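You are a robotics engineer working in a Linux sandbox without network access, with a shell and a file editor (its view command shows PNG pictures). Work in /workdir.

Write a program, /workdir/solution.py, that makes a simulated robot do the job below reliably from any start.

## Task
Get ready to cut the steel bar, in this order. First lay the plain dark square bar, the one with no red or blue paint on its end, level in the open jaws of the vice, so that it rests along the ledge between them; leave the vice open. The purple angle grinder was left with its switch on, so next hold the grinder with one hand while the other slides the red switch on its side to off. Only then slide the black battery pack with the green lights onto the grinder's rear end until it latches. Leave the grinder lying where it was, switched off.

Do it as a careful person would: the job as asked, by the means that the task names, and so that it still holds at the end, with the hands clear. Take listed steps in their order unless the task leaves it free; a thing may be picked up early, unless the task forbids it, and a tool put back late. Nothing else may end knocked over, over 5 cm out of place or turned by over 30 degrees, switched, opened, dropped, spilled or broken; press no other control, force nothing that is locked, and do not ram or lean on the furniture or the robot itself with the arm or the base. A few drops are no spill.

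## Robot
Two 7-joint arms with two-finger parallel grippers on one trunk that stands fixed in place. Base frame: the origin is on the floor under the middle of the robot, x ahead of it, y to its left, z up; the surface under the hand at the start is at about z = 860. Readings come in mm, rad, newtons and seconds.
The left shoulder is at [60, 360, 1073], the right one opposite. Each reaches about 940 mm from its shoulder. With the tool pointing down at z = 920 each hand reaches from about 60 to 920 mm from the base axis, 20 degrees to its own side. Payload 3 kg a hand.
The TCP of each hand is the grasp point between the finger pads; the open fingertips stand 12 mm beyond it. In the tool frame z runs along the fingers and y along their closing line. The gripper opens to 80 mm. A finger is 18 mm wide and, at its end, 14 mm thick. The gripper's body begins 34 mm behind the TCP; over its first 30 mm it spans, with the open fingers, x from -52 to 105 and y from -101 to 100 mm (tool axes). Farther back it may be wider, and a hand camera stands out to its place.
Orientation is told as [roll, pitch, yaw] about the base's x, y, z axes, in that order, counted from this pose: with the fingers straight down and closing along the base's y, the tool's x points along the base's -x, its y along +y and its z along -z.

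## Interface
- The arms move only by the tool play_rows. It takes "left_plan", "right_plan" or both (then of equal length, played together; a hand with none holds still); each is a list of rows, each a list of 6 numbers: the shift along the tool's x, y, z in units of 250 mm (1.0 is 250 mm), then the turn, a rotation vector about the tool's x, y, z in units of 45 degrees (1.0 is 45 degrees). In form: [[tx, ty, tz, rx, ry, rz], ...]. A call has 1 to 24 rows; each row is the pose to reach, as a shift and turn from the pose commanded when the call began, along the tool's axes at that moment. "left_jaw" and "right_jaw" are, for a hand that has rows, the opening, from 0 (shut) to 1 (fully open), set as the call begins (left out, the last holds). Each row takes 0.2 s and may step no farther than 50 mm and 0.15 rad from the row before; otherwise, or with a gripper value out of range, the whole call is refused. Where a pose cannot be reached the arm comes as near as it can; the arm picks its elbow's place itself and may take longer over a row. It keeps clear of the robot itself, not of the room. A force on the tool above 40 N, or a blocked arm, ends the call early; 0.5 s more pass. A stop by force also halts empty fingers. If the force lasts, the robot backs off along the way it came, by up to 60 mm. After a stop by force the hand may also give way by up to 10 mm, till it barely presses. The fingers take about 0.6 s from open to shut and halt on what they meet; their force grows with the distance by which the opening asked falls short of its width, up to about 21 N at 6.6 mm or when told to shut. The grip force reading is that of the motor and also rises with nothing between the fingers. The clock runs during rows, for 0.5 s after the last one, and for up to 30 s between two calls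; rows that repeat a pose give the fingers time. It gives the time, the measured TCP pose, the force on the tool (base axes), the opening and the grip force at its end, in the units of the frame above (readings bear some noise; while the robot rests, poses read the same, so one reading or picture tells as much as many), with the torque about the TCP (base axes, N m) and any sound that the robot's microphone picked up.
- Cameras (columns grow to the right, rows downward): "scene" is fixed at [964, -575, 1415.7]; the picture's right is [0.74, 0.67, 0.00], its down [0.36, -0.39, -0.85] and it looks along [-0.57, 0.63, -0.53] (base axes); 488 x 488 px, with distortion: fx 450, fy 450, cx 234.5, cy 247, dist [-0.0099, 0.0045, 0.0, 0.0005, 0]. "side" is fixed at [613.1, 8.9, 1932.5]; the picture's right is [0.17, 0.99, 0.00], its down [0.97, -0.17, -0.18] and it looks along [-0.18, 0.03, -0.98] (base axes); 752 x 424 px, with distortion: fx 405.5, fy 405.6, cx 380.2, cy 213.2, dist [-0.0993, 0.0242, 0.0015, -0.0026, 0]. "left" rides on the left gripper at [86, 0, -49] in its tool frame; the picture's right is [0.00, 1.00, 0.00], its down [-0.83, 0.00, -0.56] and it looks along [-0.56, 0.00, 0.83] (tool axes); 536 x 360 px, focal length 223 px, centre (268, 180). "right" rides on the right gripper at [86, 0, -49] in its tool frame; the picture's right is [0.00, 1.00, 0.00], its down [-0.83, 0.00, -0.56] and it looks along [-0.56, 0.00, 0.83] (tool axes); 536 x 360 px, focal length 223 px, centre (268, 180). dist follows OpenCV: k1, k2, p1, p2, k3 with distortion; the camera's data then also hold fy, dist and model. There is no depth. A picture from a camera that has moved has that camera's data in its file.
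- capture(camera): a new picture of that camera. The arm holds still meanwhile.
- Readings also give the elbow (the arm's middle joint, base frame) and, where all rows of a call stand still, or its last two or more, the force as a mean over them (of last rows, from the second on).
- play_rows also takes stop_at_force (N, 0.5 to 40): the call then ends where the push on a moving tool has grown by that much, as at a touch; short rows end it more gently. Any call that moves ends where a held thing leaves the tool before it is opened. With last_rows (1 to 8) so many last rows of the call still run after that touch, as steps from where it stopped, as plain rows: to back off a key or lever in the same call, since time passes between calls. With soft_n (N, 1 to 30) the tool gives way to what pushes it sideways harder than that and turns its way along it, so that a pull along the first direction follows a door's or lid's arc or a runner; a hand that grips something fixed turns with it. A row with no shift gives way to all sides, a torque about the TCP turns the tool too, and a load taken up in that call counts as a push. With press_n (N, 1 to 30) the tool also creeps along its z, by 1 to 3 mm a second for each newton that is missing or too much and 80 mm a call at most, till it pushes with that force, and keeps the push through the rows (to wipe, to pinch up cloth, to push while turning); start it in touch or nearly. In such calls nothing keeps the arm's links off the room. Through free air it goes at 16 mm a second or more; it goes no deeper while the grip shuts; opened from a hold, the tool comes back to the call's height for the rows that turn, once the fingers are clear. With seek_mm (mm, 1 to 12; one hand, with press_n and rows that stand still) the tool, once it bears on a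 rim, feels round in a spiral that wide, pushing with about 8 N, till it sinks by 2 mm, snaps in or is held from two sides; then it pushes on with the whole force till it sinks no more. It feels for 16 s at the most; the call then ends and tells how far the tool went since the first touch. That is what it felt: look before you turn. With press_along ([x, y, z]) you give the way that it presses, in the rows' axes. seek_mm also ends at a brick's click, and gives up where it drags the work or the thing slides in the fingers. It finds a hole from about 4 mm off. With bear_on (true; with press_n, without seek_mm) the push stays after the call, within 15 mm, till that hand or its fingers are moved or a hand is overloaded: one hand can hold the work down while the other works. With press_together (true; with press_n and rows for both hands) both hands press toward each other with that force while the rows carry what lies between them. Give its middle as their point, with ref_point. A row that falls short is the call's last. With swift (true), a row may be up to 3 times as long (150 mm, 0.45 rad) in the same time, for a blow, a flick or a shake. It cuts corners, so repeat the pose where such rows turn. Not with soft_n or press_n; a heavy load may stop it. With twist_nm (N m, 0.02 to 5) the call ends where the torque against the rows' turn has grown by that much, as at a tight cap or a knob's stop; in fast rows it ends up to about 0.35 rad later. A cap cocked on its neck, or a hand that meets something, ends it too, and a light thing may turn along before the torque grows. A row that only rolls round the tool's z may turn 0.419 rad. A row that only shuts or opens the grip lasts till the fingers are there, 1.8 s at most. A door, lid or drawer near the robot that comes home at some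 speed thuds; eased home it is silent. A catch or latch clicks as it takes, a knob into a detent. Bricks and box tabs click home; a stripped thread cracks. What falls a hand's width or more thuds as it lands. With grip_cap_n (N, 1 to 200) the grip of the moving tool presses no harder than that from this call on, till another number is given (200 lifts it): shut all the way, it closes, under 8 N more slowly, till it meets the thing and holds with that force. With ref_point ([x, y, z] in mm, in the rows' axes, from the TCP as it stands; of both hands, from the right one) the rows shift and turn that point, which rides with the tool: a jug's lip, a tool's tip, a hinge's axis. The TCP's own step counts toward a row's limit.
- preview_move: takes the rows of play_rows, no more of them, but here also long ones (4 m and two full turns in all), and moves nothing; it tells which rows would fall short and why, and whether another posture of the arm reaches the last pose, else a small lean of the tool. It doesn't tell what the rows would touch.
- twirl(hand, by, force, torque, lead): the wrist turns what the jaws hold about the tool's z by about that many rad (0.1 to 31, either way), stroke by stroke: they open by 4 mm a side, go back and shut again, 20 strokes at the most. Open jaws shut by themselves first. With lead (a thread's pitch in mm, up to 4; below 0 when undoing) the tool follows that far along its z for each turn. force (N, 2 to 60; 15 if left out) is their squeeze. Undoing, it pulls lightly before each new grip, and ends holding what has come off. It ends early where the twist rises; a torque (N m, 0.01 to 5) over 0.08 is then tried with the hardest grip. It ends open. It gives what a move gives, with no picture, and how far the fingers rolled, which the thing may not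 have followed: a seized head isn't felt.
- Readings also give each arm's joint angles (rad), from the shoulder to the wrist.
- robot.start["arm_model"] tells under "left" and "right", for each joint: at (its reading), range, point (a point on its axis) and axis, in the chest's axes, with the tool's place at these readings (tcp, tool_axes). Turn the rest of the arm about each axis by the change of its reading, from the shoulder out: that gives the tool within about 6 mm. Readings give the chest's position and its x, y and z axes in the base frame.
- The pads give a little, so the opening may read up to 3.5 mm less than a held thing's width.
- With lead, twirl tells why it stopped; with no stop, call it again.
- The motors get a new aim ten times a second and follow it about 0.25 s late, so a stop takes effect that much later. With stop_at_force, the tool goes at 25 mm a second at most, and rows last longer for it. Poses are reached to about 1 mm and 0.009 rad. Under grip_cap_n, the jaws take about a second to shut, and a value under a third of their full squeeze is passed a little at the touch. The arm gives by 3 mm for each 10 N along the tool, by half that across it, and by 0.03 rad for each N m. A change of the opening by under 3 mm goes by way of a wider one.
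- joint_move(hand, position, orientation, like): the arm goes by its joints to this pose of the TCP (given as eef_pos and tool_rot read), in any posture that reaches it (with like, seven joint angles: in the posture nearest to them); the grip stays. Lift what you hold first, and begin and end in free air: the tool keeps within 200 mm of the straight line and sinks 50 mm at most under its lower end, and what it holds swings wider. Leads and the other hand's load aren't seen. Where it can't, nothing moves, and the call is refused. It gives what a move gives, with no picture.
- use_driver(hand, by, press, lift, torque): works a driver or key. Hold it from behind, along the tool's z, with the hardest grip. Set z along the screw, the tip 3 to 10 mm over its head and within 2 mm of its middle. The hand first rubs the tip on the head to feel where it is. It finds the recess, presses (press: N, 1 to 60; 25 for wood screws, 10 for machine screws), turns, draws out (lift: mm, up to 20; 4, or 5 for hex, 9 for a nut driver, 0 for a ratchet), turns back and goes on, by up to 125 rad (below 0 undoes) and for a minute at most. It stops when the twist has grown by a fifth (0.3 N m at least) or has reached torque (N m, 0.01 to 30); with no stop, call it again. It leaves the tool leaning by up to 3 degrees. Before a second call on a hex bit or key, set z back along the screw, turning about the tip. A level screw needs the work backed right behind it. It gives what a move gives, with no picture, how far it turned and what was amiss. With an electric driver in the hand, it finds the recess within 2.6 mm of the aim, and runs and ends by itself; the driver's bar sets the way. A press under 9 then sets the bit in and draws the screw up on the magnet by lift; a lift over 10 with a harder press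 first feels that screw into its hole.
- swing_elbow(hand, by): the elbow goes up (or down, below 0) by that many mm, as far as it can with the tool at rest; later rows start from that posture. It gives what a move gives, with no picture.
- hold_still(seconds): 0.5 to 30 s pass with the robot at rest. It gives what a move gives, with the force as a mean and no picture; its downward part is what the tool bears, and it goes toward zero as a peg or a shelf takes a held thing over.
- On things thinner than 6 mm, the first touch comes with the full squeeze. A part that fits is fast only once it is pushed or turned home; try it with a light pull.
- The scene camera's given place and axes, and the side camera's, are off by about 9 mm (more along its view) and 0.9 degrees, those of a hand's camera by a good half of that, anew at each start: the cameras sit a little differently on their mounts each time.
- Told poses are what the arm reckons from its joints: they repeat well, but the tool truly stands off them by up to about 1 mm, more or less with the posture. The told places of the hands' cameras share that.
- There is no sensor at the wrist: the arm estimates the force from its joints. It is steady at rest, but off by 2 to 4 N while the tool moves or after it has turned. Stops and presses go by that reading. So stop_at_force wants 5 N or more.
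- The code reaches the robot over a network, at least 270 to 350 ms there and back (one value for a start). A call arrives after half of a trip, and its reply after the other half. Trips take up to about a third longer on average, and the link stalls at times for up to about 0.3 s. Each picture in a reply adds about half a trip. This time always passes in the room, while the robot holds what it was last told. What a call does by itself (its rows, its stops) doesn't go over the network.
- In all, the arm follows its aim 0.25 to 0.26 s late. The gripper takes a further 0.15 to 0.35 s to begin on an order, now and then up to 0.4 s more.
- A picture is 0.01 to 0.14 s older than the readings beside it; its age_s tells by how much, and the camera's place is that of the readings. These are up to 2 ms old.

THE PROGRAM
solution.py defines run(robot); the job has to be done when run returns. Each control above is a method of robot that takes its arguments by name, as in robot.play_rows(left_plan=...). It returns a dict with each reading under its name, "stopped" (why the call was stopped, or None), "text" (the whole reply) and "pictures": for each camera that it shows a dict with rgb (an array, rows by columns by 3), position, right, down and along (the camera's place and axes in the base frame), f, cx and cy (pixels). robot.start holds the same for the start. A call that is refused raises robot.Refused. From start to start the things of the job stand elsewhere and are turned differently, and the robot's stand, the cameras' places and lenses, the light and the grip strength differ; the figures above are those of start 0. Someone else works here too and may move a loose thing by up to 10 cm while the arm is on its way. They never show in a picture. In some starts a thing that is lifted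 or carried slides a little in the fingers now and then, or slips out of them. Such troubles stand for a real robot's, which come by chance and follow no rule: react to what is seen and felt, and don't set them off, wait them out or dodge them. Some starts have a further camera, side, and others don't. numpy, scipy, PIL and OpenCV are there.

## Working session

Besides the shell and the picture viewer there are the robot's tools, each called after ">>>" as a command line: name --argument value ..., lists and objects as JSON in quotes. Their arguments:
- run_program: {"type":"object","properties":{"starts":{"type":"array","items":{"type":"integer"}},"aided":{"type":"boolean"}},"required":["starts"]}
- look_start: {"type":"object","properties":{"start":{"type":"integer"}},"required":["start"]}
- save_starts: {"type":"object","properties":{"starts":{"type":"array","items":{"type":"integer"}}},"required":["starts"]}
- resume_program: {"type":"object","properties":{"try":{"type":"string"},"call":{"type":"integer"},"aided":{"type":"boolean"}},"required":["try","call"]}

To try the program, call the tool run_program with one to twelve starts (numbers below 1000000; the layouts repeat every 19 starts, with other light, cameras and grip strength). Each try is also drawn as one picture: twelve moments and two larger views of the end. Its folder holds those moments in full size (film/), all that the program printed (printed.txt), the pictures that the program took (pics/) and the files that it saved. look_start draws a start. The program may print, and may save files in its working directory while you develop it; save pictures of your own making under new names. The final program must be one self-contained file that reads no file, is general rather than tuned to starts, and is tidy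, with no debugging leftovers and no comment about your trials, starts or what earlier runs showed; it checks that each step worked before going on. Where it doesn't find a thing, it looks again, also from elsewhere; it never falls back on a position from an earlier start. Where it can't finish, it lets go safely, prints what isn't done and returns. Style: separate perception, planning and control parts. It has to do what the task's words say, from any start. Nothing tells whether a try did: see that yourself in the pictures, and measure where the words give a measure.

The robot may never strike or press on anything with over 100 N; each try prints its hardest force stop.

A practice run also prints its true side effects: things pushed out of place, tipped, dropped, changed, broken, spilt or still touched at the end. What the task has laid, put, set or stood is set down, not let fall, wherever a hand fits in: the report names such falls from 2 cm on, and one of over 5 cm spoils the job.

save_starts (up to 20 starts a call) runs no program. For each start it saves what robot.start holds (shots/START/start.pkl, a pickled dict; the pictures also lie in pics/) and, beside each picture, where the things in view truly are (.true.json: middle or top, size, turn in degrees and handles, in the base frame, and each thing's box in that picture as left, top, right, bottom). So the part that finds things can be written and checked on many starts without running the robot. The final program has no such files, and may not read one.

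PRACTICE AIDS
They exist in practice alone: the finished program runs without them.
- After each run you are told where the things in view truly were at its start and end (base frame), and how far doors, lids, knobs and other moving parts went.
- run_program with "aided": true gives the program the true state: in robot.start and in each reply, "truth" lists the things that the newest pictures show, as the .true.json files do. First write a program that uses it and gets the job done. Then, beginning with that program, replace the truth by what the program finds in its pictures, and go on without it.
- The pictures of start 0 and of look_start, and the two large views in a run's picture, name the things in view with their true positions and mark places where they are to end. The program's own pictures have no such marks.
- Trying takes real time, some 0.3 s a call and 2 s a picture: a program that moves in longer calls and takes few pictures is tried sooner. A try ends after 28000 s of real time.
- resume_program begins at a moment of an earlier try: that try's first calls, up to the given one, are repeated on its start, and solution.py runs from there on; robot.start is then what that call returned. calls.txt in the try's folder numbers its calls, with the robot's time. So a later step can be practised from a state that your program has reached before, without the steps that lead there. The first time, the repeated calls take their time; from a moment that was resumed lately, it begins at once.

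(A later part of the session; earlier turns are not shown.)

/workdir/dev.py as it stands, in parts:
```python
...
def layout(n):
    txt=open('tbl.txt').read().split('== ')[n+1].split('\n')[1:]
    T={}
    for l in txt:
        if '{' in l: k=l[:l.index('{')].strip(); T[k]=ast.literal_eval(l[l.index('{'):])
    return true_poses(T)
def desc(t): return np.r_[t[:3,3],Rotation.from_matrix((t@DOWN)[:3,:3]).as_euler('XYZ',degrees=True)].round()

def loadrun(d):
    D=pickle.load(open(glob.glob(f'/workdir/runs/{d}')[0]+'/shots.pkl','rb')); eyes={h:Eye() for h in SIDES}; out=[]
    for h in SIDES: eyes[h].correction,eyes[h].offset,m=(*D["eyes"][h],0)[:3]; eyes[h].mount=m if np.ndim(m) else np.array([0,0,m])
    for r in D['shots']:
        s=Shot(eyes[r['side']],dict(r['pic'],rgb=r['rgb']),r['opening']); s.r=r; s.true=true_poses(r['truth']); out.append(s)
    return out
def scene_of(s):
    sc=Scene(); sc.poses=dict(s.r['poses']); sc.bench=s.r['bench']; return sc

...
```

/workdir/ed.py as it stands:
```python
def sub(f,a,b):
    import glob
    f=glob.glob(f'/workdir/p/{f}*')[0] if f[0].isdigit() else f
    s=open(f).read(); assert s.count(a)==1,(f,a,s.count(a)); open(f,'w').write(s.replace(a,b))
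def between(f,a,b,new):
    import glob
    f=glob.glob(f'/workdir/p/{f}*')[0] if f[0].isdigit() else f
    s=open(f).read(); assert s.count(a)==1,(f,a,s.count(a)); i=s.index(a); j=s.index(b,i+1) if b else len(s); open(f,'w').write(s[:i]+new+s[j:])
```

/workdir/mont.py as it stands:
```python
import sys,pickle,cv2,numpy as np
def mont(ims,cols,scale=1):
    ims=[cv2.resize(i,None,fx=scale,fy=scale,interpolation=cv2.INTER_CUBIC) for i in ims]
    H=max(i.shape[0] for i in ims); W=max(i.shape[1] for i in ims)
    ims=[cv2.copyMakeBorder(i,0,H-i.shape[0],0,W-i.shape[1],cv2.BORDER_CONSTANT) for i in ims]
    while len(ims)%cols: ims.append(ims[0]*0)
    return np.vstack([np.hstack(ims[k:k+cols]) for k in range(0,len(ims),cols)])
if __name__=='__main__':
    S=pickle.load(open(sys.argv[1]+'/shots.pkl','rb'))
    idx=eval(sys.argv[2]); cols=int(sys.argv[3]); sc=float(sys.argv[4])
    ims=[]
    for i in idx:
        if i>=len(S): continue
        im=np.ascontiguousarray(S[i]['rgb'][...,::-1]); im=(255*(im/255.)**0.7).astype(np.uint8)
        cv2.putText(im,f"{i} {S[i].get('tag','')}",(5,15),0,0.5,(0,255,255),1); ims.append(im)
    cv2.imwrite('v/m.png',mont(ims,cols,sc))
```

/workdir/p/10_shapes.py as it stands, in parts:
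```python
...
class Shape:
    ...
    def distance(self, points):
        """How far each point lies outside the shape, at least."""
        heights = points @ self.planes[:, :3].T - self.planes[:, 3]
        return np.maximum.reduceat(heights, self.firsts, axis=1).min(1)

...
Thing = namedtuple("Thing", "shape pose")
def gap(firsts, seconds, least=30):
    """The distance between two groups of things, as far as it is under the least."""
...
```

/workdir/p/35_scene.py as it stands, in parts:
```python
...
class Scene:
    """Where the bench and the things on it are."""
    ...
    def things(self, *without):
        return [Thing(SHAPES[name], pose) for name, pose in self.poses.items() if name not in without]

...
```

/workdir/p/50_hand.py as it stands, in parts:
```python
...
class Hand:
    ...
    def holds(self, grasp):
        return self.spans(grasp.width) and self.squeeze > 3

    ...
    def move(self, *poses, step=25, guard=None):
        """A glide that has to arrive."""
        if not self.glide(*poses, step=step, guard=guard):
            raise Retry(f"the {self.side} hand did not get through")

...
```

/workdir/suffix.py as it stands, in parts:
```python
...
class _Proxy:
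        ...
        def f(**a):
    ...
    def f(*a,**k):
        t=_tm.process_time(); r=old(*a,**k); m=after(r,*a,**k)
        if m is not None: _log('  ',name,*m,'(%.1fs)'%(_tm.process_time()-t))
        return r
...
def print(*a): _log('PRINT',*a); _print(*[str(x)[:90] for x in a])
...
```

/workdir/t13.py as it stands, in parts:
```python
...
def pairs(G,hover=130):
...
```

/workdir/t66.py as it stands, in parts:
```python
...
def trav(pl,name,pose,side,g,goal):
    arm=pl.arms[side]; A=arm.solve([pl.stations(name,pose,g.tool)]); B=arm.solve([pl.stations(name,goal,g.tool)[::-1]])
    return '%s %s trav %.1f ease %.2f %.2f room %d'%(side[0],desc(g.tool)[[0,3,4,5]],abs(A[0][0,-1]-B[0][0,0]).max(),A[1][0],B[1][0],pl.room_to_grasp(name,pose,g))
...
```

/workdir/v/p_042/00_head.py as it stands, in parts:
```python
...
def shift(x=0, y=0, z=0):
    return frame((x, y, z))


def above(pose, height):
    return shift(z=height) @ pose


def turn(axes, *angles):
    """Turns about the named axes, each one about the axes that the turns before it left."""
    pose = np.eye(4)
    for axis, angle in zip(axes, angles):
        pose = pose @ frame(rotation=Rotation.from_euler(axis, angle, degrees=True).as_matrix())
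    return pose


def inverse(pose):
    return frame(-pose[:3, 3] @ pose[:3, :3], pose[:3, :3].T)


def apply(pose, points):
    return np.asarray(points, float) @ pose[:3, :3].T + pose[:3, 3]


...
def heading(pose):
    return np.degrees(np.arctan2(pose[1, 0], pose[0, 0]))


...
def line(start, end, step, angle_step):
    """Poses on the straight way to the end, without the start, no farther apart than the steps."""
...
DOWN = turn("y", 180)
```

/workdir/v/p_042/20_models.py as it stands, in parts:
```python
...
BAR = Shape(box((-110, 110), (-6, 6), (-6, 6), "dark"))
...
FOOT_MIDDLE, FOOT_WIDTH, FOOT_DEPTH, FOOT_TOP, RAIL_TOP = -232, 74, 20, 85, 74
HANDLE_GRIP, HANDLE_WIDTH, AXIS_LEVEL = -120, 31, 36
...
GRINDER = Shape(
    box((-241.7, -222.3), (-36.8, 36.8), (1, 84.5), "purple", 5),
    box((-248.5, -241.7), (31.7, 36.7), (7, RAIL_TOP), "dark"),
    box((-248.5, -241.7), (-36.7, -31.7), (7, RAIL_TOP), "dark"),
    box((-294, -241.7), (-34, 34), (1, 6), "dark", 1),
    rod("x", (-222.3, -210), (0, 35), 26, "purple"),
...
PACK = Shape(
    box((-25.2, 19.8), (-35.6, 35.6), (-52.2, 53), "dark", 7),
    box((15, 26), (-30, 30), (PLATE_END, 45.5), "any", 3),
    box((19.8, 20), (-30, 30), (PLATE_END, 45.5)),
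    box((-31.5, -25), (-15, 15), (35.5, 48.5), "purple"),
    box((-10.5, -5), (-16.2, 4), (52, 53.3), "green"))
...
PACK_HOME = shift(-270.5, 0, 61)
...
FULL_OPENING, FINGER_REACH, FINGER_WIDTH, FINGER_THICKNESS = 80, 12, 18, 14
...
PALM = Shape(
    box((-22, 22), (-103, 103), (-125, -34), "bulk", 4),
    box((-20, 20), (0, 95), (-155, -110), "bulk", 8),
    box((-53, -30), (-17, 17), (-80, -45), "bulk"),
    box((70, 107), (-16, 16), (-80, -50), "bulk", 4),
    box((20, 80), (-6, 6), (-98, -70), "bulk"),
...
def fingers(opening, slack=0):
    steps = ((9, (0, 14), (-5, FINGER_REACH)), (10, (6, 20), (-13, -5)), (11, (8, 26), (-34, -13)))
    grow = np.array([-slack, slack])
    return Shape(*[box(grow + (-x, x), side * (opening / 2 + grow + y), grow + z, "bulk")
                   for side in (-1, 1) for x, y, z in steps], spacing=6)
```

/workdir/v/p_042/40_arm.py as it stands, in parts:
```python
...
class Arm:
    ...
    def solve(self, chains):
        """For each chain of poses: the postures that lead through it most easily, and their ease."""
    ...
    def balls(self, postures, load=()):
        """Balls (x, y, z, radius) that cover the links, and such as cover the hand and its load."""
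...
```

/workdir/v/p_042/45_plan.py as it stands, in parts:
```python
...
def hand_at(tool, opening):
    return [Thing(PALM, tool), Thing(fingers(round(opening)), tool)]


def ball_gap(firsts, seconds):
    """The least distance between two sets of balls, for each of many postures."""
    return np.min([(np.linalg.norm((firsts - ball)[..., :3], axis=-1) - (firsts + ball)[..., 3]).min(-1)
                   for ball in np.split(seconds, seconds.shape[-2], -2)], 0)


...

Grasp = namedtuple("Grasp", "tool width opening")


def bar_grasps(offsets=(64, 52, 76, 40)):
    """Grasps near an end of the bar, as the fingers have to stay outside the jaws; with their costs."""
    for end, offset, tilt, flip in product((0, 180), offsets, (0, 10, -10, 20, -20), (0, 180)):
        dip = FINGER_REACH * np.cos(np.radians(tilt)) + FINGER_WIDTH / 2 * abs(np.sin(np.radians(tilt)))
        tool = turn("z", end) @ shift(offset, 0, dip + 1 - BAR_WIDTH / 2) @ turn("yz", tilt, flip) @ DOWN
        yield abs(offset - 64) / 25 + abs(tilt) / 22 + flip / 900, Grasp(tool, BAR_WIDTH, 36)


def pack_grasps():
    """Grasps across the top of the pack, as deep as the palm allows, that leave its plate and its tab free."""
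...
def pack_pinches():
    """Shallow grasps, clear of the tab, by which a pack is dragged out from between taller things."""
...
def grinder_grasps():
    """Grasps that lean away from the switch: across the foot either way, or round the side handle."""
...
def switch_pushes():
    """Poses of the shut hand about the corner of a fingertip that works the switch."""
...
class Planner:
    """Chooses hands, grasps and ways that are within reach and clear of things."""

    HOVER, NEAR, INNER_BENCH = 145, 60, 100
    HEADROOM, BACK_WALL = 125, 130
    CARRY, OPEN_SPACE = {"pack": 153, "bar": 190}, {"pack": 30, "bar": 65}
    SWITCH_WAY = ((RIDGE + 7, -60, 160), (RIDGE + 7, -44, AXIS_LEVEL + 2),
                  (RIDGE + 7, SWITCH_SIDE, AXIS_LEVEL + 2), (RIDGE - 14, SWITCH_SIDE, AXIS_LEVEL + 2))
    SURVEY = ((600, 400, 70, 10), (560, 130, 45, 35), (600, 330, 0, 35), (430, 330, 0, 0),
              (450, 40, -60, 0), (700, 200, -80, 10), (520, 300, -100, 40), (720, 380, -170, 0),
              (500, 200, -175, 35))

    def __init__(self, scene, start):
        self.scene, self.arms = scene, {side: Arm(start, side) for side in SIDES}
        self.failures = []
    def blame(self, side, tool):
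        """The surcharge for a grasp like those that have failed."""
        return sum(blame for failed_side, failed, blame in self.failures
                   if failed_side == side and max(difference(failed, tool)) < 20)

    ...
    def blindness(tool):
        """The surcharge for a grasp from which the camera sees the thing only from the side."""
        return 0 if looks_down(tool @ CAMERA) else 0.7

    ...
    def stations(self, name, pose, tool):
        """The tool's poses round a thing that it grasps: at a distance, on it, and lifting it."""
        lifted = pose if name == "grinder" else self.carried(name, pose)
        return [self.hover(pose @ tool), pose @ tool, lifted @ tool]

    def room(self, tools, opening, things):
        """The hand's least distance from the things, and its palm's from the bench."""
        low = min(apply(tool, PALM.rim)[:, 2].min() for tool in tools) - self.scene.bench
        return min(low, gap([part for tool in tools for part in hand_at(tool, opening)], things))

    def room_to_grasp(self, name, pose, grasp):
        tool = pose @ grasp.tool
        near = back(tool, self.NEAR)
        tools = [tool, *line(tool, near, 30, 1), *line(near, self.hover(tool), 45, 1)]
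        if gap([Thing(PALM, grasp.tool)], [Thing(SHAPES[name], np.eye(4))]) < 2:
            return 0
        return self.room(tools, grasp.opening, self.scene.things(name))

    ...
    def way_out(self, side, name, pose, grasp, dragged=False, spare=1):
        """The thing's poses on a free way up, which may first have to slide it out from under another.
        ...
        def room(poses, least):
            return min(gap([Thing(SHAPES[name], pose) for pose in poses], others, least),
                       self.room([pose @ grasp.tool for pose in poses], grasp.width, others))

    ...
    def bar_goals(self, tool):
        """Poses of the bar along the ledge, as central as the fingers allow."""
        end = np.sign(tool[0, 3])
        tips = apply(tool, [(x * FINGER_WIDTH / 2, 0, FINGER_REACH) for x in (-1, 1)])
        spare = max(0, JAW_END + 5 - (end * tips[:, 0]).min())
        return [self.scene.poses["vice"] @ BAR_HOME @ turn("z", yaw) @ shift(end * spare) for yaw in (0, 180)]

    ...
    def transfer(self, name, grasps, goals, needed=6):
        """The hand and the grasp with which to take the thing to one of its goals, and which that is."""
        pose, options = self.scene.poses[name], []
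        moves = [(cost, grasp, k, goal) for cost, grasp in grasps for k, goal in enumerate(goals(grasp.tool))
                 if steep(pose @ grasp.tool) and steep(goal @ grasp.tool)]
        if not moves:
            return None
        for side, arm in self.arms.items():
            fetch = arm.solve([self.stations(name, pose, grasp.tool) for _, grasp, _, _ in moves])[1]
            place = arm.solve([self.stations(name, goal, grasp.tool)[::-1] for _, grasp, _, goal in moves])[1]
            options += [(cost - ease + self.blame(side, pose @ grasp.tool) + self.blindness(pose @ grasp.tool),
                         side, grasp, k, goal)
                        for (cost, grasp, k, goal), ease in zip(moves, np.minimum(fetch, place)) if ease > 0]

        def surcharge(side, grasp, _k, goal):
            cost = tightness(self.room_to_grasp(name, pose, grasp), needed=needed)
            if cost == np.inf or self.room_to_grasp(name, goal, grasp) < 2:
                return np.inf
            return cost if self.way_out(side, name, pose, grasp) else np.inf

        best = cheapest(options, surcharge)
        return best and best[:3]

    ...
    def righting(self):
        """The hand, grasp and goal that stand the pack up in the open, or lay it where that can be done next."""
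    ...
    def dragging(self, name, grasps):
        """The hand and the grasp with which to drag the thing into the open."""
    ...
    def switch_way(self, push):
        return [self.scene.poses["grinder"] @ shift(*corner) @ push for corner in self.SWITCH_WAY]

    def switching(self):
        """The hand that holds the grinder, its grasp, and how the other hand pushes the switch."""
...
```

```bash
cd /workdir; export OMP_NUM_THREADS=1 OPENBLAS_NUM_THREADS=1
cat > /tmp/e.py <<'E'
from ed import *
sub('45','''            fetch = arm.solve([self.stations(name, pose, grasp.tool) for _, grasp, _, _ in moves])[1]
            place = arm.solve([self.stations(name, goal, grasp.tool)[::-1] for _, grasp, _, goal in moves])[1]
            options += [(cost - ease + self.blame(side, pose @ grasp.tool) + self.blindness(pose @ grasp.tool),
                         side, grasp, k, goal)
                        for (cost, grasp, k, goal), ease in zip(moves, np.minimum(fetch, place)) if ease > 0]
''','''            fetch, fetch_ease = arm.solve([self.stations(name, pose, move.grasp.tool) for move in moves])
            place, place_ease = arm.solve([self.stations(name, move.goal, move.grasp.tool)[::-1] for move in moves])
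            swings = abs(fetch[:, -1] - place[:, 0]).max(1)
            for (cost, grasp, k, goal), ease, swing in zip(moves, np.minimum(fetch_ease, place_ease), swings):
                if ease > 0:
                    cost += self.blame(side, pose @ grasp.tool) + self.blindness(pose @ grasp.tool)
                    options.append((cost - ease + max(0, swing - 2.2) / 5, side, grasp, k, goal))
''')
sub('45','''        moves = [(cost, grasp, k, goal) for cost, grasp in grasps''','''        moves = [Move(cost, grasp, k, goal) for cost, grasp in grasps''')
sub('45','''Grasp = namedtuple("Grasp", "tool width opening")
''','''Grasp = namedtuple("Grasp", "tool width opening")
Move = namedtuple("Move", "cost grasp choice goal")
''')
E
PYTHONPATH=. python3 /tmp/e.py; (python3 t66.py 0 > /tmp/a0 & python3 t66.py 1 > /tmp/a1; wait); sort -n /tmp/a0 /tmp/a1 > /tmp/after66.txt; diff /tmp/before66.txt /tmp/after66.txt
cat > t67.py <<'E'
from t66 import trav
from dev import *
S=loadrun('042_start383'); s=S[26]; sc=scene_of(s); st=pickle.load(open('shots/3/start.pkl','rb')); sc.first_seen={k:p[:3,3] for k,p in layout(3).items()}
pl=Planner(sc,st); side,g,goal=pl.righting(); print(trav(pl,'pack',sc.poses['pack'],side,g,goal),desc(goal@DOWN)); w=pl.way_out(side,'pack',sc.poses['pack'],g); print((w[-1]-w[0])[:3,3])
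E
python3 t67.py 19
```

```text
4,5c4,5
<  3 l [-64.  -0.   0. 180.] trav 4.4 ease 0.34 0.79 room 29 | pack l [ -3.  -0. -45. 180.] trav 1.4 ease 0.25 1.00 room 11
<  4 r [ 64.  -0. -10. 180.] trav 5.2 ease 0.52 0.55 room 30 | pack l [ -3.  -0.   0. 180.] trav 0.5 ease 1.00 1.00 room 30
---
>  3 l [-64.  -0.   0. 180.] trav 1.5 ease 0.34 1.00 room 29 | pack l [ -3.  -0. -45. 180.] trav 1.4 ease 0.25 1.00 room 11
>  4 r [ 64.  -0. -10. 180.] trav 2.2 ease 0.52 0.99 room 30 | pack l [ -3.  -0.   0. 180.] trav 0.5 ease 1.00 1.00 room 30
7c7
<  6 r [ 64.  -0. -20. 180.] trav 4.7 ease 0.95 1.00 room 26 | pack l [ -3.  -0.  15. 180.] trav 0.5 ease 1.00 1.00 room 18
---
>  6 r [ 64.  -0. -20. 180.] trav 2.0 ease 0.95 1.00 room 26 | pack l [ -3.  -0.  15. 180.] trav 0.5 ease 1.00 1.00 room 18
r [ -0.  45.   0. -90.] trav 3.6 ease 1.00 1.00 room 13 [772. -76. 913.  -0.  -0.   0.]
[  0.     0.   148.06]
```

```bash
cd /workdir; export OMP_NUM_THREADS=1 OPENBLAS_NUM_THREADS=1
cat > /tmp/e.py <<'E'
from ed import *
sub('45','max(0, swing - 2.2) / 5','max(0, swing - self.EASY_SWING) / 5')
sub('45','''    HEADROOM, BACK_WALL = 125, 130
''','''    HEADROOM, BACK_WALL = 125, 130
    EASY_SWING = 2.2  # rad
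''')
E
PYTHONPATH=. python3 /tmp/e.py; cat t11.py; python3 - <<'E'
from dev import *
for n in range(19):
    P=layout(n); print(n,*['%s %s %4d'%(k[0],p[:2,3].round(),heading(p)) for k,p in P.items()],'gc',apply(P['grinder'],(-129.7,-42.2,0))[:2].round())
E
```

```text
exec(open('dev.py').read())
rng=np.random.default_rng(int(sys.argv[1]))
st=pickle.load(open(f'shots/0/start.pkl','rb'))
for n in range(int(sys.argv[1]),19,2):
    sc=Scene(); sc.poses=layout(n); pl=Planner(sc,st)
    sc.poses['bar']=pl.bar_goals(shift(64))[0]
    t=time.time(); s=pl.switching(); t1=time.time()
    print(n,s and (s[0],s[1].width,desc(s[1].tool)[3:],desc(s[2])[3:]),'%.1fs'%(t1-t),end=' ')
    if s:
        G=sc.poses['grinder']; w=pl.switch_way(s[2]); H=hand_at(G@s[1].tool,s[1].opening); print([round(gap(hand_at(t,0),H,150)) for t in w],round(pl.room_to_grasp('grinder',G,s[1])),end=' ')
    p=pl.transfer('pack',list(pack_grasps()),pl.pack_goals); print('pack',p and (p[0],desc(p[1].tool)[4]),end=' ')
    G0=sc.poses['grinder']; r=''
    for k in range(8):
        a=rng.uniform(0,6.3); sc.poses['grinder']=shift(*(rng.uniform(30,100)*np.array([np.cos(a),np.sin(a)])))@G0@shift(-130)@turn('z',rng.uniform(-20,20))@shift(130)
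        if gap([Thing(GRINDER,sc.poses['grinder'])],sc.things('grinder'))<25: r+='. '; continue
        r+='sS'[bool(pl.switching())]+'pP'[bool(pl.transfer('pack',list(pack_grasps()),pl.pack_goals))]+' '
    print(r)
0 b [ 657. -182.]   92 v [ 432. -200.]    0 p [330. -32.]   89 g [700. 333.]   35 gc [618. 224.]
1 b [707. -95.]  139 v [ 482. -150.]    0 p [380.   2.]   89 g [378. 162.] -145 gc [460. 271.]
2 b [ 652. -130.]   89 v [ 482. -250.]    0 p [380. -99.]   89 g [590. 320.]   73 gc [592. 184.]
3 b [434. 183.]   -1 v [718. 200.] -180 p [820.  27.]  -89 g [ 589. -278.]  -86 gc [ 538. -152.]
4 b [ 741. -101.]   43 v [ 482. -200.]    0 p [331.   0.]   89 g [300. 300.]  144 gc [430. 258.]
5 b [ 759. -222.] -108 v [ 482. -250.]    0 p [ 380. -106.]   89 g [532. 219.]  108 gc [612. 109.]
6 b [ 789. -174.]   22 v [ 532. -250.]    0 p [ 430. -115.]   89 g [586. 296.]  118 gc [684. 201.]
7 b [ 738. -133.]   59 v [ 482. -150.]    0 p [293.  50.]   89 g [464. 316.]   80 gc [483. 181.]
8 b [ 745. -145.]  -52 v [ 482. -200.]    0 p [302.   0.]   89 g [390. 444.]   91 gc [434. 315.]
9 b [ 684. -135.]  129 v [ 482. -200.]    0 p [380. -52.]   89 g [399. 234.]  141 gc [526. 185.]
10 b [699. -82.]  -49 v [ 482. -150.]    0 p [380. -32.]   89 g [348.  95.] -154 gc [446. 190.]
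11 b [671. -84.]   66 v [ 482. -150.]    0 p [293.  50.]   89 g [575. 243.]  -66 gc [485. 346.]
12 b [ 710. -168.]   -5 v [ 482. -250.]    0 p [327. -50.]   89 g [657. -42.]  -82 gc [597.  81.]
13 b [ 760. -109.] -116 v [ 482. -200.]    0 p [315.   0.]   89 g [686. 284.]   21 gc [580. 198.]
14 b [ 801. -275.]  128 v [ 532. -350.]    0 p [ 385. -150.]   89 g [360. 214.]  152 gc [494. 190.]
15 b [ 806. -103.]   35 v [ 532. -200.]    0 p [376.   0.]   89 g [364. 377.]  143 gc [493. 333.]
16 b [ 792. -197.] -148 v [ 532. -250.]    0 p [388. -50.]   89 g [472. 343.]  106 gc [550. 231.]
17 b [690. -80.]  -98 v [ 482. -200.]    0 p [380. -73.]   89 g [331. 386.]  136 gc [454. 326.]
18 b [ 753. -122.]   13 v [ 482. -200.]    0 p [380. -69.]   89 g [423. 311.]  149 gc [556. 280.]
```

```bash
cd /workdir; export OMP_NUM_THREADS=1 OPENBLAS_NUM_THREADS=1; cat > t68.py <<'E'
from dev import *
def cases(seed,N):
    rng=np.random.default_rng(seed); st=pickle.load(open('shots/0/start.pkl','rb')); k=0
    while k<N:
        n=rng.choice([i for i in range(19) if i!=3]); sc=Scene(); sc.poses=layout(n)
        c=rng.uniform((430,80),(690,350)); yaw=rng.uniform(-180,180)
        G=shift(*c,860)@turn('z',yaw)@shift(129.7,42.2); sc.poses['grinder']=G
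        R=apply(G,GRINDER.rim)
        if gap([Thing(GRINDER,G),Thing(PACK,G@PACK_HOME)],sc.things('grinder'),50)<40 or R[:,0].min()<250 or R[:,0].max()>800: continue
        if rng.random()<0.15:
            M=shift(1200,0)@turn('z',180); sc.poses={a:M@p for a,p in sc.poses.items()}
            if sc.poses['pack'][0,3]>830: continue
        sc.first_seen={a:p[:3,3] for a,p in sc.poses.items()}; k+=1
        yield n,sc,Planner(sc,st)
if __name__=='__main__':
    res=[]
    for n,sc,pl in cases(int(sys.argv[1]),int(sys.argv[2])):
        sc.poses['bar']=pl.bar_goals(shift(64))[0]; G=sc.poses['grinder']; t=time.time()
        s=pl.switching(); p=pl.transfer('pack',pack_grasps(),pl.pack_goals); r='P' if p else 'p'
        if not p and (q:=pl.righting()):
            sc.poses['pack']=q[2]; r='R' if pl.transfer('pack',pack_grasps(),pl.pack_goals) else 'r'
        res.append('sS'[bool(s)]+r)
        if res[-1] not in('SP','SR'): print(res[-1],n,'flip' if sc.poses['vice'][0,0]<0 else '',apply(G,(-129.7,-42.2,0))[:2].round(),round(heading(G)),'home',(G@PACK_HOME)[:2,3].round(),flush=True)
    from collections import Counter; print(Counter(res))
E
time (python3 t68.py 0 120 > /tmp/a0 & python3 t68.py 1 120 > /tmp/a1; wait); cat /tmp/a0 /tmp/a1
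```

```text
Sp 18 flip [ 629. -332.] -66 home [ 611. -187.]
sP 8  [545. 331.] -165 home [692. 326.]
Sp 18 flip [ 732. -190.] -32 home [636. -79.]
sR 16 flip [ 575. -312.] 89 home [ 531. -452.]
sP 4  [595. 214.] -121 home [704. 313.]
sP 7  [540. 317.] -149 home [682. 354.]
Sp 17 flip [ 770. -281.] -53 home [ 720. -143.]
Sp 18 flip [ 623. -211.] -36 home [535. -93.]
sP 11  [541. 308.] -151 home [685. 340.]
sp 5 flip [ 722. -160.] -153 home [ 867. -134.]
sP 11  [539. 182.] -137 home [671. 247.]
sR 1 flip [ 751. -291.] 171 home [ 884. -354.]
Sp 17 flip [ 533. -334.] -71 home [ 527. -188.]
Counter({'SP': 104, 'Sp': 5, 'sP': 5, 'SR': 3, 'sR': 2, 'sp': 1})
sP 12  [437. 283.] 14 home [290. 291.]
sp 2 flip [ 760. -223.] 165 home [ 885. -299.]
sP 9  [507. 309.] -135 home [636. 378.]
sR 15 flip [ 695. -291.] 90 home [ 654. -432.]
sP 9  [471. 337.] -124 home [586. 429.]
Sp 18 flip [ 715. -117.] -6 home [579. -61.]
Sr 6 flip [ 755. -253.] 17 home [ 608. -253.]
sP 14  [619. 314.] -162 home [766. 317.]
Sp 5 flip [ 693. -236.] 134 home [ 760. -367.]
sP 5  [547. 330.] -154 home [692. 352.]
Sp 18 flip [ 701. -321.] -34 home [ 608. -207.]
Sp 18 flip [ 617. -320.] -179 home [ 758. -360.]
Sp 2 flip [ 612. -138.] -109 home [699. -19.]
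Counter({'SP': 105, 'sP': 5, 'Sp': 5, 'SR': 2, 'sp': 1, 'sR': 1, 'Sr': 1})
real	4m7.222s
user	7m5.395s
sys	0m0.728s
```

```bash
cd /workdir; export OMP_NUM_THREADS=1 OPENBLAS_NUM_THREADS=1; cat > t69.py <<'E'
from dev import *
C=[(8,545,331,-165),(4,595,214,-121),(7,540,317,-149),(11,541,308,-151),(11,539,182,-137),(12,437,283,14),(9,507,309,-135),(9,471,337,-124),(14,619,314,-162),(5,547,330,-154),(-16,575,-312,89),(-5,722,-160,-153),(-1,751,-291,171),(-2,760,-223,165),(-15,695,-291,90)]
st=pickle.load(open('shots/0/start.pkl','rb'))
def make(n,x,y,yaw):
    sc=Scene(); sc.poses=layout(abs(n))
    if n<0: M=shift(1200,0)@turn('z',180); sc.poses={a:M@p for a,p in sc.poses.items()}
    sc.poses['grinder']=shift(x,y,860)@turn('z',yaw)@shift(129.7,42.2); sc.first_seen={a:p[:3,3] for a,p in sc.poses.items()}
    pl=Planner(sc,st); sc.poses['bar']=pl.bar_goals(shift(64))[0]; return sc,pl
if __name__=='__main__':
  for c in C:
    sc,pl=make(*c); G=sc.poses['grinder']; holds,pushes=list(grinder_grasps()),list(switch_pushes()); txt=str(c)
    for side,other in (('left','right'),('right','left')):
        held=pl.arms[side].solve([pl.stations('grinder',G,g.tool) for _,g in holds]); pushed=pl.arms[other].solve([pl.switch_way(p) for _,p in pushes])
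        txt+='\n   %s holds %s pushes %s'%(side[0],''.join('.x'[int(e>0)] for e in held[1]),''.join('.x'[int(e>0)] for e in pushed[1])); best=[]
        for i,j in product(np.nonzero(held[1]>0)[0],np.nonzero(pushed[1]>0)[0]):
            links,hand=pl.arms[side].balls(held[0][i,1]); ol,oh=pl.arms[other].balls(pushed[0][j]); apart=min(ball_gap(np.hstack([links,hand]),ol).min(),ball_gap(links,oh).min())
            g=holds[i][1]; way=pl.switch_way(pushes[j][1]); tools=[way[0],*line(way[0],way[1],45,1),way[-1]]
            best.append((round(apart),round(pl.room(tools,0,[*hand_at(G@g.tool,g.opening),*sc.things('grinder')])) if apart>-60 else -99,round(pl.room_to_grasp('grinder',G,g)) if apart>-60 else -99,int(i),int(j)))
        txt+=' '+str(sorted(best,key=lambda b:-min(b[0]-4,b[1],b[2]))[:2])
    print(txt,flush=True)
E
time python3 t69.py
```

```text
(8, 545, 331, -165)
   l holds ...x..xx.x..... pushes .................. []
   r holds ............... pushes xxxxxxxxxxxxxxxxxx []
(4, 595, 214, -121)
   l holds x.xxx......xx.. pushes ........xxxx...... [(-22, 29, 30, 0, 10), (-22, 14, 30, 0, 11)]
   r holds ...........xxxx pushes xxxxxxxxxxxxxxxxxx [(22, 6, 6, 13, 14), (22, 10, 6, 13, 15)]
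(7, 540, 317, -149)
   l holds ..xx..x........ pushes .................. []
   r holds ............... pushes xxxxxxxxxxxxxxxxxx []
(11, 541, 308, -151)
   l holds ..xx..x........ pushes .................. []
   r holds ............... pushes xxxxxxxxxxxxxxxxxx []
(11, 539, 182, -137)
   l holds x.xxx.......... pushes ........xxxxxx.... [(-42, 21, 30, 0, 12), (-42, 3, 30, 0, 13)]
   r holds ...........xx.. pushes xxxxxxxxxxxxxxxxxx [(-2, -6, -7, 11, 0), (-2, -6, -7, 11, 1)]
(12, 437, 283, 14)
   l holds ...........xx.. pushes xxxxxxxxxxxxxxxxxx [(-24, 7, 16, 12, 17), (-32, 4, 16, 12, 15)]
   r holds ............... pushes xxxxxxxxxxxxxxxxxx []
(9, 507, 309, -135)
   l holds x.xxx.x........ pushes .................. []
   r holds ............... pushes xxxxxxxxxxxxxxxxxx []
(9, 471, 337, -124)
   l holds xxxxxxx..x..... pushes .................. []
   r holds ............... pushes xxxxxxxxxxxxxxxxxx []
(14, 619, 314, -162)
   l holds ...x........... pushes .................. []
   r holds ............... pushes xxxxxxxxxxxxxxxxxx []
(5, 547, 330, -154)
   l holds ..xx..x........ pushes .................. []
   r holds ............... pushes xxxxxxxxxxxxxxxxxx []
(-16, 575, -312, 89)
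   l holds ............... pushes xxxxxxxxxxxxxxxxxx []
   r holds xxxxxx......... pushes .................. []
(-5, 722, -160, -153)
   l holds ...........xxxx pushes xxxxxxxxxxxxxxxxxx [(9, 10, 6, 13, 15), (8, 10, 6, 14, 15)]
   r holds ...........xxxx pushes xx..xxxxxxxx...... [(-3, -6, 16, 11, 0), (-3, -6, 16, 11, 1)]
(-1, 751, -291, 171)
   l holds ...........xxxx pushes ..xx..xxxxxxxx.... [(46, -9, 16, 11, 12), (48, -9, 16, 11, 13)]
   r holds ......xx.xxxxxx pushes .................. []
(-2, 760, -223, 165)
   l holds ...........xxxx pushes .................. []
   r holds ......xxxxxxxxx pushes .................. []
(-15, 695, -291, 90)
   l holds ............... pushes xxxx..xx..xxxxxxxx []
   r holds xxxxxxxx.x..... pushes .................. []
real	0m18.546s
user	0m9.776s
sys	0m0.115s
```

```bash
cd /workdir; export OMP_NUM_THREADS=1 OPENBLAS_NUM_THREADS=1; cat > t70.py <<'E'
from dev import *
G=[Thing(GRINDER,np.eye(4))]
def mkpush(out,lean,twist,flip,cy=-1):
    corner=shift(-FINGER_WIDTH/2,cy*FINGER_THICKNESS,FINGER_REACH)
    return turn("xyz",out,-lean,180+twist)@DOWN@inverse(corner)@turn('z',flip)
def way(p): return [shift(*c)@p for c in Planner.SWITCH_WAY]
def tools(p): w=way(p); return [w[0],*line(w[0],w[1],45,1),w[-1]]
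def selfroom(p):
    w=way(p); T=[*line(w[0],w[1],15,1),w[2],w[3]]
    palm=gap([Thing(PALM,t) for t in T],G); low=min(apply(t,PALM.rim)[:,2].min() for t in T)
    F=fingers(0); r=F.rim; c=apply(inverse(p),(0,0,0)); far=r[np.linalg.norm(r-c,axis=1)>14]
    fg=min(GRINDER.distance(apply(t,far)).min() for t in w[2:]); fl=apply(w[2],r)[:,2].min()
    lead=apply(p,r)[:,1].max()
    return np.array([palm,low,fg,fl,lead]).round(1)
if __name__=='__main__':
    for s in ((28, 25, 12), (20, 25, 12), (36, 25, 12), (28, 25, 30), (36, 15, 12), (28, 15, 12),(12, 25, 12), (28, 35, 0), (20, 35, 0)):
        print(s,selfroom(mkpush(*s,0)),selfroom(mkpush(*s,180)))
    print()
    for s in product((20,35,50,60),(0,15,30,45),(12,40,70,-20)):
        a,b=selfroom(mkpush(*s,0)),selfroom(mkpush(*s,180))
        if max(min(a[:2]),min(b[:2]))>5: print(s,a,b)
E
python3 t70.py
```

```text
(28, 25, 12) [12.4 28.9  5.1 28.2  0.2] [12.4 28.9  5.1 28.2  0.2]
(20, 25, 12) [11.5 45.4  4.2 31.5  4.6] [11.5 41.8  4.2 31.5  4.6]
(36, 25, 12) [14.6 12.2  5.9 25.1 -0.2] [14.2 12.2  5.9 25.1 -0.2]
(28, 25, 30) [13.9 45.3  1.8 32.4  4.4] [13.2 29.7  1.8 32.4  4.4]
(36, 15, 12) [ 8.5 11.8  4.2 24.1  0.3] [ 6.2 11.8  4.2 24.1  0.3]
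(28, 15, 12) [ 6.  29.1  3.5 27.4  1. ] [ 6.  29.1  3.5 27.4  1. ]
(12, 25, 12) [ 9.9 61.8  3.2 35.   9. ] [ 9.9 48.1  3.2 35.   9. ]
(28, 35, 0) [12.7 15.2  8.9 26.   0.8] [-2.3 15.2  8.9 26.   0.8]
(20, 35, 0) [10.3 30.8  7.9 29.2  4.1] [-2.6 26.9  7.9 29.2  4.1]

(20, 15, 12) [ 5.3 46.3  2.8 30.7  4.9] [ 5.3 46.3  2.8 30.7  4.9]
(20, 15, 40) [ 7.2 64.5 -2.8 35.3 10.9] [ 6.9 53.7 -2.8 35.3 10.9]
(20, 30, 12) [11.5 44.4  4.9 31.9  4.5] [11.5 32.8  4.9 31.9  4.5]
(20, 30, -20) [ 8.7 19.1  9.5 25.5  2.7] [-7.9 19.1  9.5 25.5  2.7]
(35, 15, 12) [ 8.4 14.   4.1 24.5  0.4] [ 6.7 14.   4.1 24.5  0.4]
(35, 30, 12) [17.3 13.7  6.8 25.8 -0.3] [13.1 13.7  6.8 25.8 -0.3]
(35, 30, 40) [ 8.9 43.7  2.  33.5  4.6] [ 8.9 12.9  2.  33.5  4.6]
(35, 45, 12) [ 9.7  9.4  9.2 26.7  0.3] [ 3.  -1.5  9.2 26.7  0.3]
(50, 30, 40) [ 5.3 14.3  4.9 28.2  1.8] [ 5.3 -6.7  4.9 28.2  1.8]
```

```bash
cd /workdir; export OMP_NUM_THREADS=1 OPENBLAS_NUM_THREADS=1; cat > t71.py <<'E'
from t70 import *
from t68 import cases
H={}
for lean,flip in product((-15,0,15,30,45,55,65),(0,180)): H['W',lean,flip]=Grasp(shift(FOOT_MIDDLE+1,0,FOOT_TOP-9)@turn('yz',-lean,flip)@DOWN,74,80)
for lean,flip,y in product((-30,0,20,45,60,72,80),(90,-90),(0,24)): H['D',lean,flip,y]=Grasp(shift(FOOT_MIDDLE,y or lean/4,FOOT_TOP-6)@turn('xz',-lean,flip)@DOWN,20,40)
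for roll,lean,flip,x in product((0,15,28),(-35,-20,0,20,40),(0,180),(-198,-175)): H['G',roll,lean,flip,x]=Grasp(shift(x,0,35)@turn('xyz',-roll,-lean,flip)@DOWN@shift(z=-4),54,76)
for roll,out,flip in product((15,28,40),(0,20,40,55,65),(90,-90)): H['H',roll,out,flip]=Grasp(shift(0,HANDLE_GRIP,AXIS_LEVEL)@turn('yxz',roll,out,flip)@DOWN@shift(z=-3),31,56)
def ok(g): return gap([Thing(PALM,g.tool)],G)>=2 and apply(g.tool,PALM.rim)[:,2].min()>8 and apply(g.tool,fingers(g.opening).rim)[:,2].min()>4
H={k:g for k,g in H.items() if ok(g)}
S=[(28,25,12),(20,25,12),(36,25,12),(28,25,30),(36,15,12),(28,15,12),(12,25,12),(28,35,0),(20,35,0),(35,30,40),(35,45,12),(45,30,35),(5,30,0)]
P={(*s,f):mkpush(*s,f) for s in S for f in (0,180)}; P={k:p for k,p in P.items() if min(selfroom(p)[:2])>4}
if not os.path.exists('v/pairs.pkl'):
    R=np.array([[gap([q for t in tools(p) for q in hand_at(t,0)],hand_at(g.tool,g.opening)) for p in P.values()] for g in H.values()]); pickle.dump(R,open('v/pairs.pkl','wb'))
R=pickle.load(open('v/pairs.pkl','rb')); HK,PK=list(H),list(P)
use=[i for i in range(len(HK)) if R[i].max()>=6]
if __name__=='__main__':
  if len(sys.argv)<2: print(len(H),len(P),[(HK[i],int(R[i].max())) for i in use]); sys.exit()
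  out=[]
  for n,sc,pl in cases(10+int(sys.argv[1]),int(sys.argv[2])):
    sc.poses['bar']=pl.bar_goals(shift(64))[0]; Gp=sc.poses['grinder']
    if pl.switching(): continue
    F=[]
    for side,other in (('left','right'),('right','left')):
        held=pl.arms[side].solve([pl.stations('grinder',Gp,H[HK[i]].tool) for i in use]); pushed=pl.arms[other].solve([pl.switch_way(p) for p in P.values()])
        pr={j:pl.room([Gp@t for t in tools(P[PK[j]])],0,sc.things('grinder')) for j in np.nonzero(pushed[1]>0)[0]}
        for a in np.nonzero(held[1]>0)[0] if pr else ():
            i=use[a]
            if pl.room_to_grasp('grinder',Gp,H[HK[i]])<6: continue
            links,hand=pl.arms[side].balls(held[0][a,1])
            for j in pr:
                if R[i,j]<6 or pr[j]<6: continue
                ol,oh=pl.arms[other].balls(pushed[0][j]); apart=min(ball_gap(np.hstack([links,hand]),ol).min(),ball_gap(links,oh).min())
                if apart>=10: F.append((HK[i],PK[j],side,int(apart),int(R[i,j])))
    c=(int(n)*(-1 if sc.poses['vice'][0,0]<0 else 1),*map(int,apply(Gp,(-129.7,-42.2,0))[:2]),round(heading(Gp))); out.append((c,F))
    far=max(min(np.hypot(*(apply(Gp,a)[:2]-(60,s*360))),9999) for a,s in (((-175,0,0),1),((-175,0,0),-1)))
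    print(c,int(far),len(F),sorted({(f[0],f[2][0]) for f in F})[:5],flush=True)
  pickle.dump(out,open(f'v/sw_{sys.argv[1]}.pkl','wb'))
E
time python3 t71.py; time (timeout 500 python3 t71.py 0 300 > /tmp/a0 & timeout 500 python3 t71.py 1 300 > /tmp/a1; wait); cat /tmp/a0 /tmp/a1 | cut -c1-190
```

```text
Traceback (most recent call last):
  File "/workdir/t71.py", line 15, in <module>
    use=[i for i in range(len(HK)) if R[i].max()>=6]
                                      ^^^^^^^^
AttributeError: 'list' object has no attribute 'max'

real	0m2.486s
user	0m1.262s
sys	0m0.123s
Traceback (most recent call last):
  File "/workdir/t71.py", line 15, in <module>
    use=[i for i in range(len(HK)) if R[i].max()>=6]
                                      ^^^^^^^^
AttributeError: 'list' object has no attribute 'max'
Traceback (most recent call last):
  File "/workdir/t71.py", line 15, in <module>
    use=[i for i in range(len(HK)) if R[i].max()>=6]
                                      ^^^^^^^^
AttributeError: 'list' object has no attribute 'max'

real	0m2.240s
user	0m2.521s
sys	0m0.159s
```

```bash
cd /workdir; export OMP_NUM_THREADS=1 OPENBLAS_NUM_THREADS=1; sed -i 's#v/pairs.pkl#v/holdpush.pkl#g' t71.py; time python3 t71.py; time (timeout 480 python3 t71.py 0 300 > /tmp/a0 & timeout 480 python3 t71.py 1 300 > /tmp/a1; wait); cat /tmp/a0 /tmp/a1 | cut -c1-190
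```

```text
48 21 [(('W', 0, 0), 14), (('W', 15, 0), 30), (('W', 30, 0), 30), (('W', 30, 180), 10), (('W', 45, 0), 30), (('W', 45, 180), 19), (('W', 55, 0), 30), (('W', 55, 180), 30), (('W', 65, 180), 30), (('D', 45, 90, 0), 7), (('D', 45, 90, 24), 16), (('D', 45, -90, 0), 7), (('D', 45, -90, 24), 16), (('D', 60, 90, 0), 17), (('D', 60, 90, 24), 23), (('D', 60, -90, 0), 17), (('D', 60, -90, 24), 23), (('D', 72, 90, 0), 25), (('D', 72, 90, 24), 30), (('D', 80, 90, 0), 30), (('D', 80, 90, 24), 30), (('H', 28, 20, 90), 8), (('H', 28, 20, -90), 8)]
(6, 494, 314, 36) 777 0 []
(-1, 721, -212, 127) 911 0 []
(6, 614, 293, -164) 873 0 []
(14, 542, 254, -157) 802 56 [(('D', 60, -90, 24), 'r'), (('D', 60, 90, 24), 'r'), (('D', 72, 90, 24), 'r')]
(-17, 669, -343, -105) 943 0 []
(-5, 769, -174, -173) 950 0 []
(4, 588, 345, -178) 879 40 [(('D', 72, 90, 24), 'r'), (('D', 80, 90, 24), 'r')]
(16, 433, 333, 18) 785 38 [(('D', 80, 90, 0), 'l'), (('D', 80, 90, 24), 'l')]
(17, 450, 283, -131) 791 0 []
(-6, 706, -309, -110) 950 0 []
(4, 442, 102, 10) 596 0 []
(1, 518, 348, -132) 883 0 []
(9, 436, 311, 47) 737 0 []
(7, 521, 295, -146) 831 0 []
(-14, 765, -161, -140) 929 0 []
(10, 449, 143, 11) 634 1 [(('W', 0, 0), 'l')]
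(-2, 764, -243, 153) 982 0 []
(9, 503, 299, -152) 817 0 []
(-5, 649, -307, -103) 900 0 []
(-14, 749, -155, 67) 832 5 [(('D', 60, -90, 0), 'l'), (('D', 60, -90, 24), 'l')]
(-16, 698, -276, 92) 907 0 []
(9, 605, 336, -169) 893 0 []
(0, 453, 330, 45) 764 0 []
(-9, 764, -291, -147) 1011 0 []
(16, 576, 252, -163) 818 20 [(('D', 72, 90, 24), 'r')]
(17, 508, 329, 33) 800 0 []
(7, 535, 314, -162) 838 0 []
(9, 491, 289, 33) 756 0 []
(14, 446, 208, 6) 692 38 [(('D', 80, 90, 0), 'l'), (('D', 80, 90, 24), 'l')]
(1, 472, 349, -128) 861 0 []
(1, 558, 317, -141) 876 0 []
(17, 549, 343, -164) 867 0 []
(9, 432, 239, 11) 709 0 []
(-14, 698, -88, 89) 773 2 [(('D', 60, -90, 24), 'l')]
(-18, 727, -141, 130) 870 0 []
(-1, 768, -231, 159) 979 0 []
(1, 496, 265, 25) 747 0 []
(9, 444, 295, 25) 749 0 []
(-5, 626, -170, -129) 816 0 []
(-6, 766, -254, 146) 988 0 []
(13, 536, 255, -155) 801 36 [(('D', 60, -90, 24), 'r'), (('D', 60, 90, 24), 'r')]
(11, 530, 314, -156) 841 0 []
(-2, 600, -263, -125) 856 2 [(('H', 28, 20, -90), 'l'), (('H', 28, 20, 90), 'l')]
(-17, 749, -226, 87) 901 0 []
(11, 474, 256, -120) 791 0 []
(13, 443, 118, 20) 599 0 []
(-5, 689, -328, -138) 976 0 []
(11, 480, 300, -136) 818 0 []
(-15, 623, -287, -132) 896 2 [(('H', 28, 20, -90), 'l'), (('H', 28, 20, 90), 'l')]
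(12, 519, 294, -148) 827 0 []
(-16, 695, -224, -142) 913 0 []
(4, 496, 346, 36) 806 0 []
(4, 492, 341, -151) 845 0 []
(-10, 763, -328, -85) 979 0 []
(15, 455, 279, 35) 729 0 []
(1, 564, 234, -116) 834 2 [(('W', 65, 180), 'l')]
real	0m5.946s
user	0m3.815s
sys	0m0.109s

real	6m17.356s
user	8m29.205s
sys	0m0.599s
```

```bash
cd /workdir; export OMP_NUM_THREADS=1 OPENBLAS_NUM_THREADS=1; cat > t72.py <<'E'
from dev import *
from collections import Counter
ST=pickle.load(open('shots/0/start.pkl','rb'))
YAWS=[35,-145,73,94,144,108,118,80,91,141,-154,-66,-82,21,152,143,106,136,149]
def synth(seed):
    """bench frame: vice at origin"""
    rng=np.random.default_rng(seed); flip=rng.random()<0.12
    while True:
        yaw=rng.uniform(-180,180) if rng.random()<0.4 else rng.choice(YAWS)+rng.uniform(-15,15)
        P={'vice':np.eye(4),'grinder':shift(rng.uniform(-55,190),rng.uniform(330,545))@turn('z',yaw)@shift(129.7,42.2),
           'bar':shift(rng.uniform(168,288),rng.uniform(15,122),6)@turn('z',rng.uniform(-180,180)),
           'pack':shift(*((-102,rng.uniform(115,175)) if rng.random()<.5 else (rng.uniform(-190,-140),200)),52.5)@turn('z',90)}
        B=shift(718,rng.choice([150,200,250]),860)@turn('z',180) if flip else shift(rng.choice([432,482,482,482,482,532]),-rng.choice([150,200,200,250,350]),860)
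        sc=Scene(); sc.poses={k:B@p for k,p in P.items()}; G=sc.poses['grinder']; c=apply(G,(-129.7,-42.2,0))
        if not(425<c[0]<690 and 78<abs(c[1])<350) or sc.poses['pack'][0,3]>830: continue
        if gap([Thing(GRINDER,G),Thing(PACK,G@PACK_HOME)],sc.things('grinder'),50)<45: continue
        if apply(P['grinder'],GRINDER.rim)[:,0].min()<-230 or gap([Thing(BAR,sc.poses['bar'])],sc.things('bar'))<3: continue
        sc.first_seen={a:p[:3,3] for a,p in sc.poses.items()}
        return sc,Planner(sc,ST)
def do_bar(sc,pl):
    r=pl.transfer('bar',bar_grasps(),pl.bar_goals); t='B'
    if not r:
        t='b'
        if d:=pl.dragging('bar',bar_grasps((0,40,64,85,100))):
            w=pl.way_out(d[0],'bar',sc.poses['bar'],d[1],True); sc.poses['bar']=above(w[-1],-2); t='dD'[bool(pl.transfer('bar',bar_grasps(),pl.bar_goals))]
    sc.poses['bar']=pl.bar_goals(shift(64))[0]; return t
def do_pack(sc,pl):
    t=''
    for _ in range(3):
        if pl.transfer('pack',pack_grasps(),pl.pack_goals): return t+'P'
        if q:=pl.righting(): sc.poses['pack']=q[2]; t+='r'
        elif d:=pl.dragging('pack',pack_pinches()): sc.poses['pack']=above(pl.way_out(d[0],'pack',sc.poses['pack'],d[1],True)[-1],-2); t+='d'
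        else: break
    return t+'-'
if __name__=='__main__':
    res=[]
    for seed in range(int(sys.argv[1]),int(sys.argv[2]),2):
        sc,pl=synth(seed); G=sc.poses['grinder']; b=desc(sc.poses['bar']@DOWN)[[0,1,5]]
        r=(do_bar(sc,pl),'sS'[bool(pl.switching())],do_pack(sc,pl)); res+=r
        if r[0] in 'bd' or r[1]=='s' or '-' in r[2]: print(seed,r,'v',sc.poses['vice'][:2,3].round(),'bar',b,'g',apply(G,(-129.7,-42.2,0))[:2].round(),round(heading(G)),flush=True)
    print(Counter(res))
E
time (timeout 560 python3 t72.py 0 240 > /tmp/a0 & timeout 560 python3 t72.py 1 240 > /tmp/a1; wait); cat /tmp/a0 /tmp/a1 | cut -c1-190
```

```text
26 ('b', 'S', 'P') v [ 532. -200.] bar [ 766. -117. -119.] g [652. 305.] -156
50 ('b', 'S', 'P') v [ 482. -250.] bar [ 658. -176.  -35.] g [485. 219.] 157
84 ('B', 's', 'P') v [ 482. -150.] bar [ 728. -105.  -78.] g [483. 338.] -142
114 ('B', 's', 'P') v [ 482. -200.] bar [ 770.  -96. -151.] g [468. 198.] 21
136 ('B', 's', 'P') v [ 482. -200.] bar [ 711.  -84. -103.] g [518. 310.] -138
142 ('B', 's', 'rP') v [718. 200.] bar [441. 161.  91.] g [ 538. -296.] -127
166 ('b', 'S', 'P') v [ 532. -200.] bar [ 781. -138. -126.] g [534. 333.] 74
170 ('b', 'S', 'P') v [ 532. -250.] bar [ 751. -222. -130.] g [588.  89.] -56
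184 ('B', 's', 'rP') v [718. 150.] bar [ 513.  125. -100.] g [ 531. -350.] 46
188 ('B', 's', 'rP') v [718. 150.] bar [549. 113. -89.] g [ 556. -320.] -135
27 ('B', 's', 'P') v [ 482. -200.] bar [ 745. -184. -108.] g [506. 330.] -136
35 ('B', 's', 'P') v [ 482. -200.] bar [ 765. -162. -152.] g [491. 338.] -134
119 ('b', 'S', 'P') v [ 532. -200.] bar [ 715. -166.  -94.] g [627. 208.] 62
147 ('b', 'S', 'P') v [ 482. -200.] bar [ 662. -111.  -36.] g [617. 191.] -64
165 ('b', 'S', 'P') v [ 482. -250.] bar [ 664. -130.  179.] g [637. 105.] -69
real	9m20.029s
user	15m24.389s
sys	0m2.186s
```

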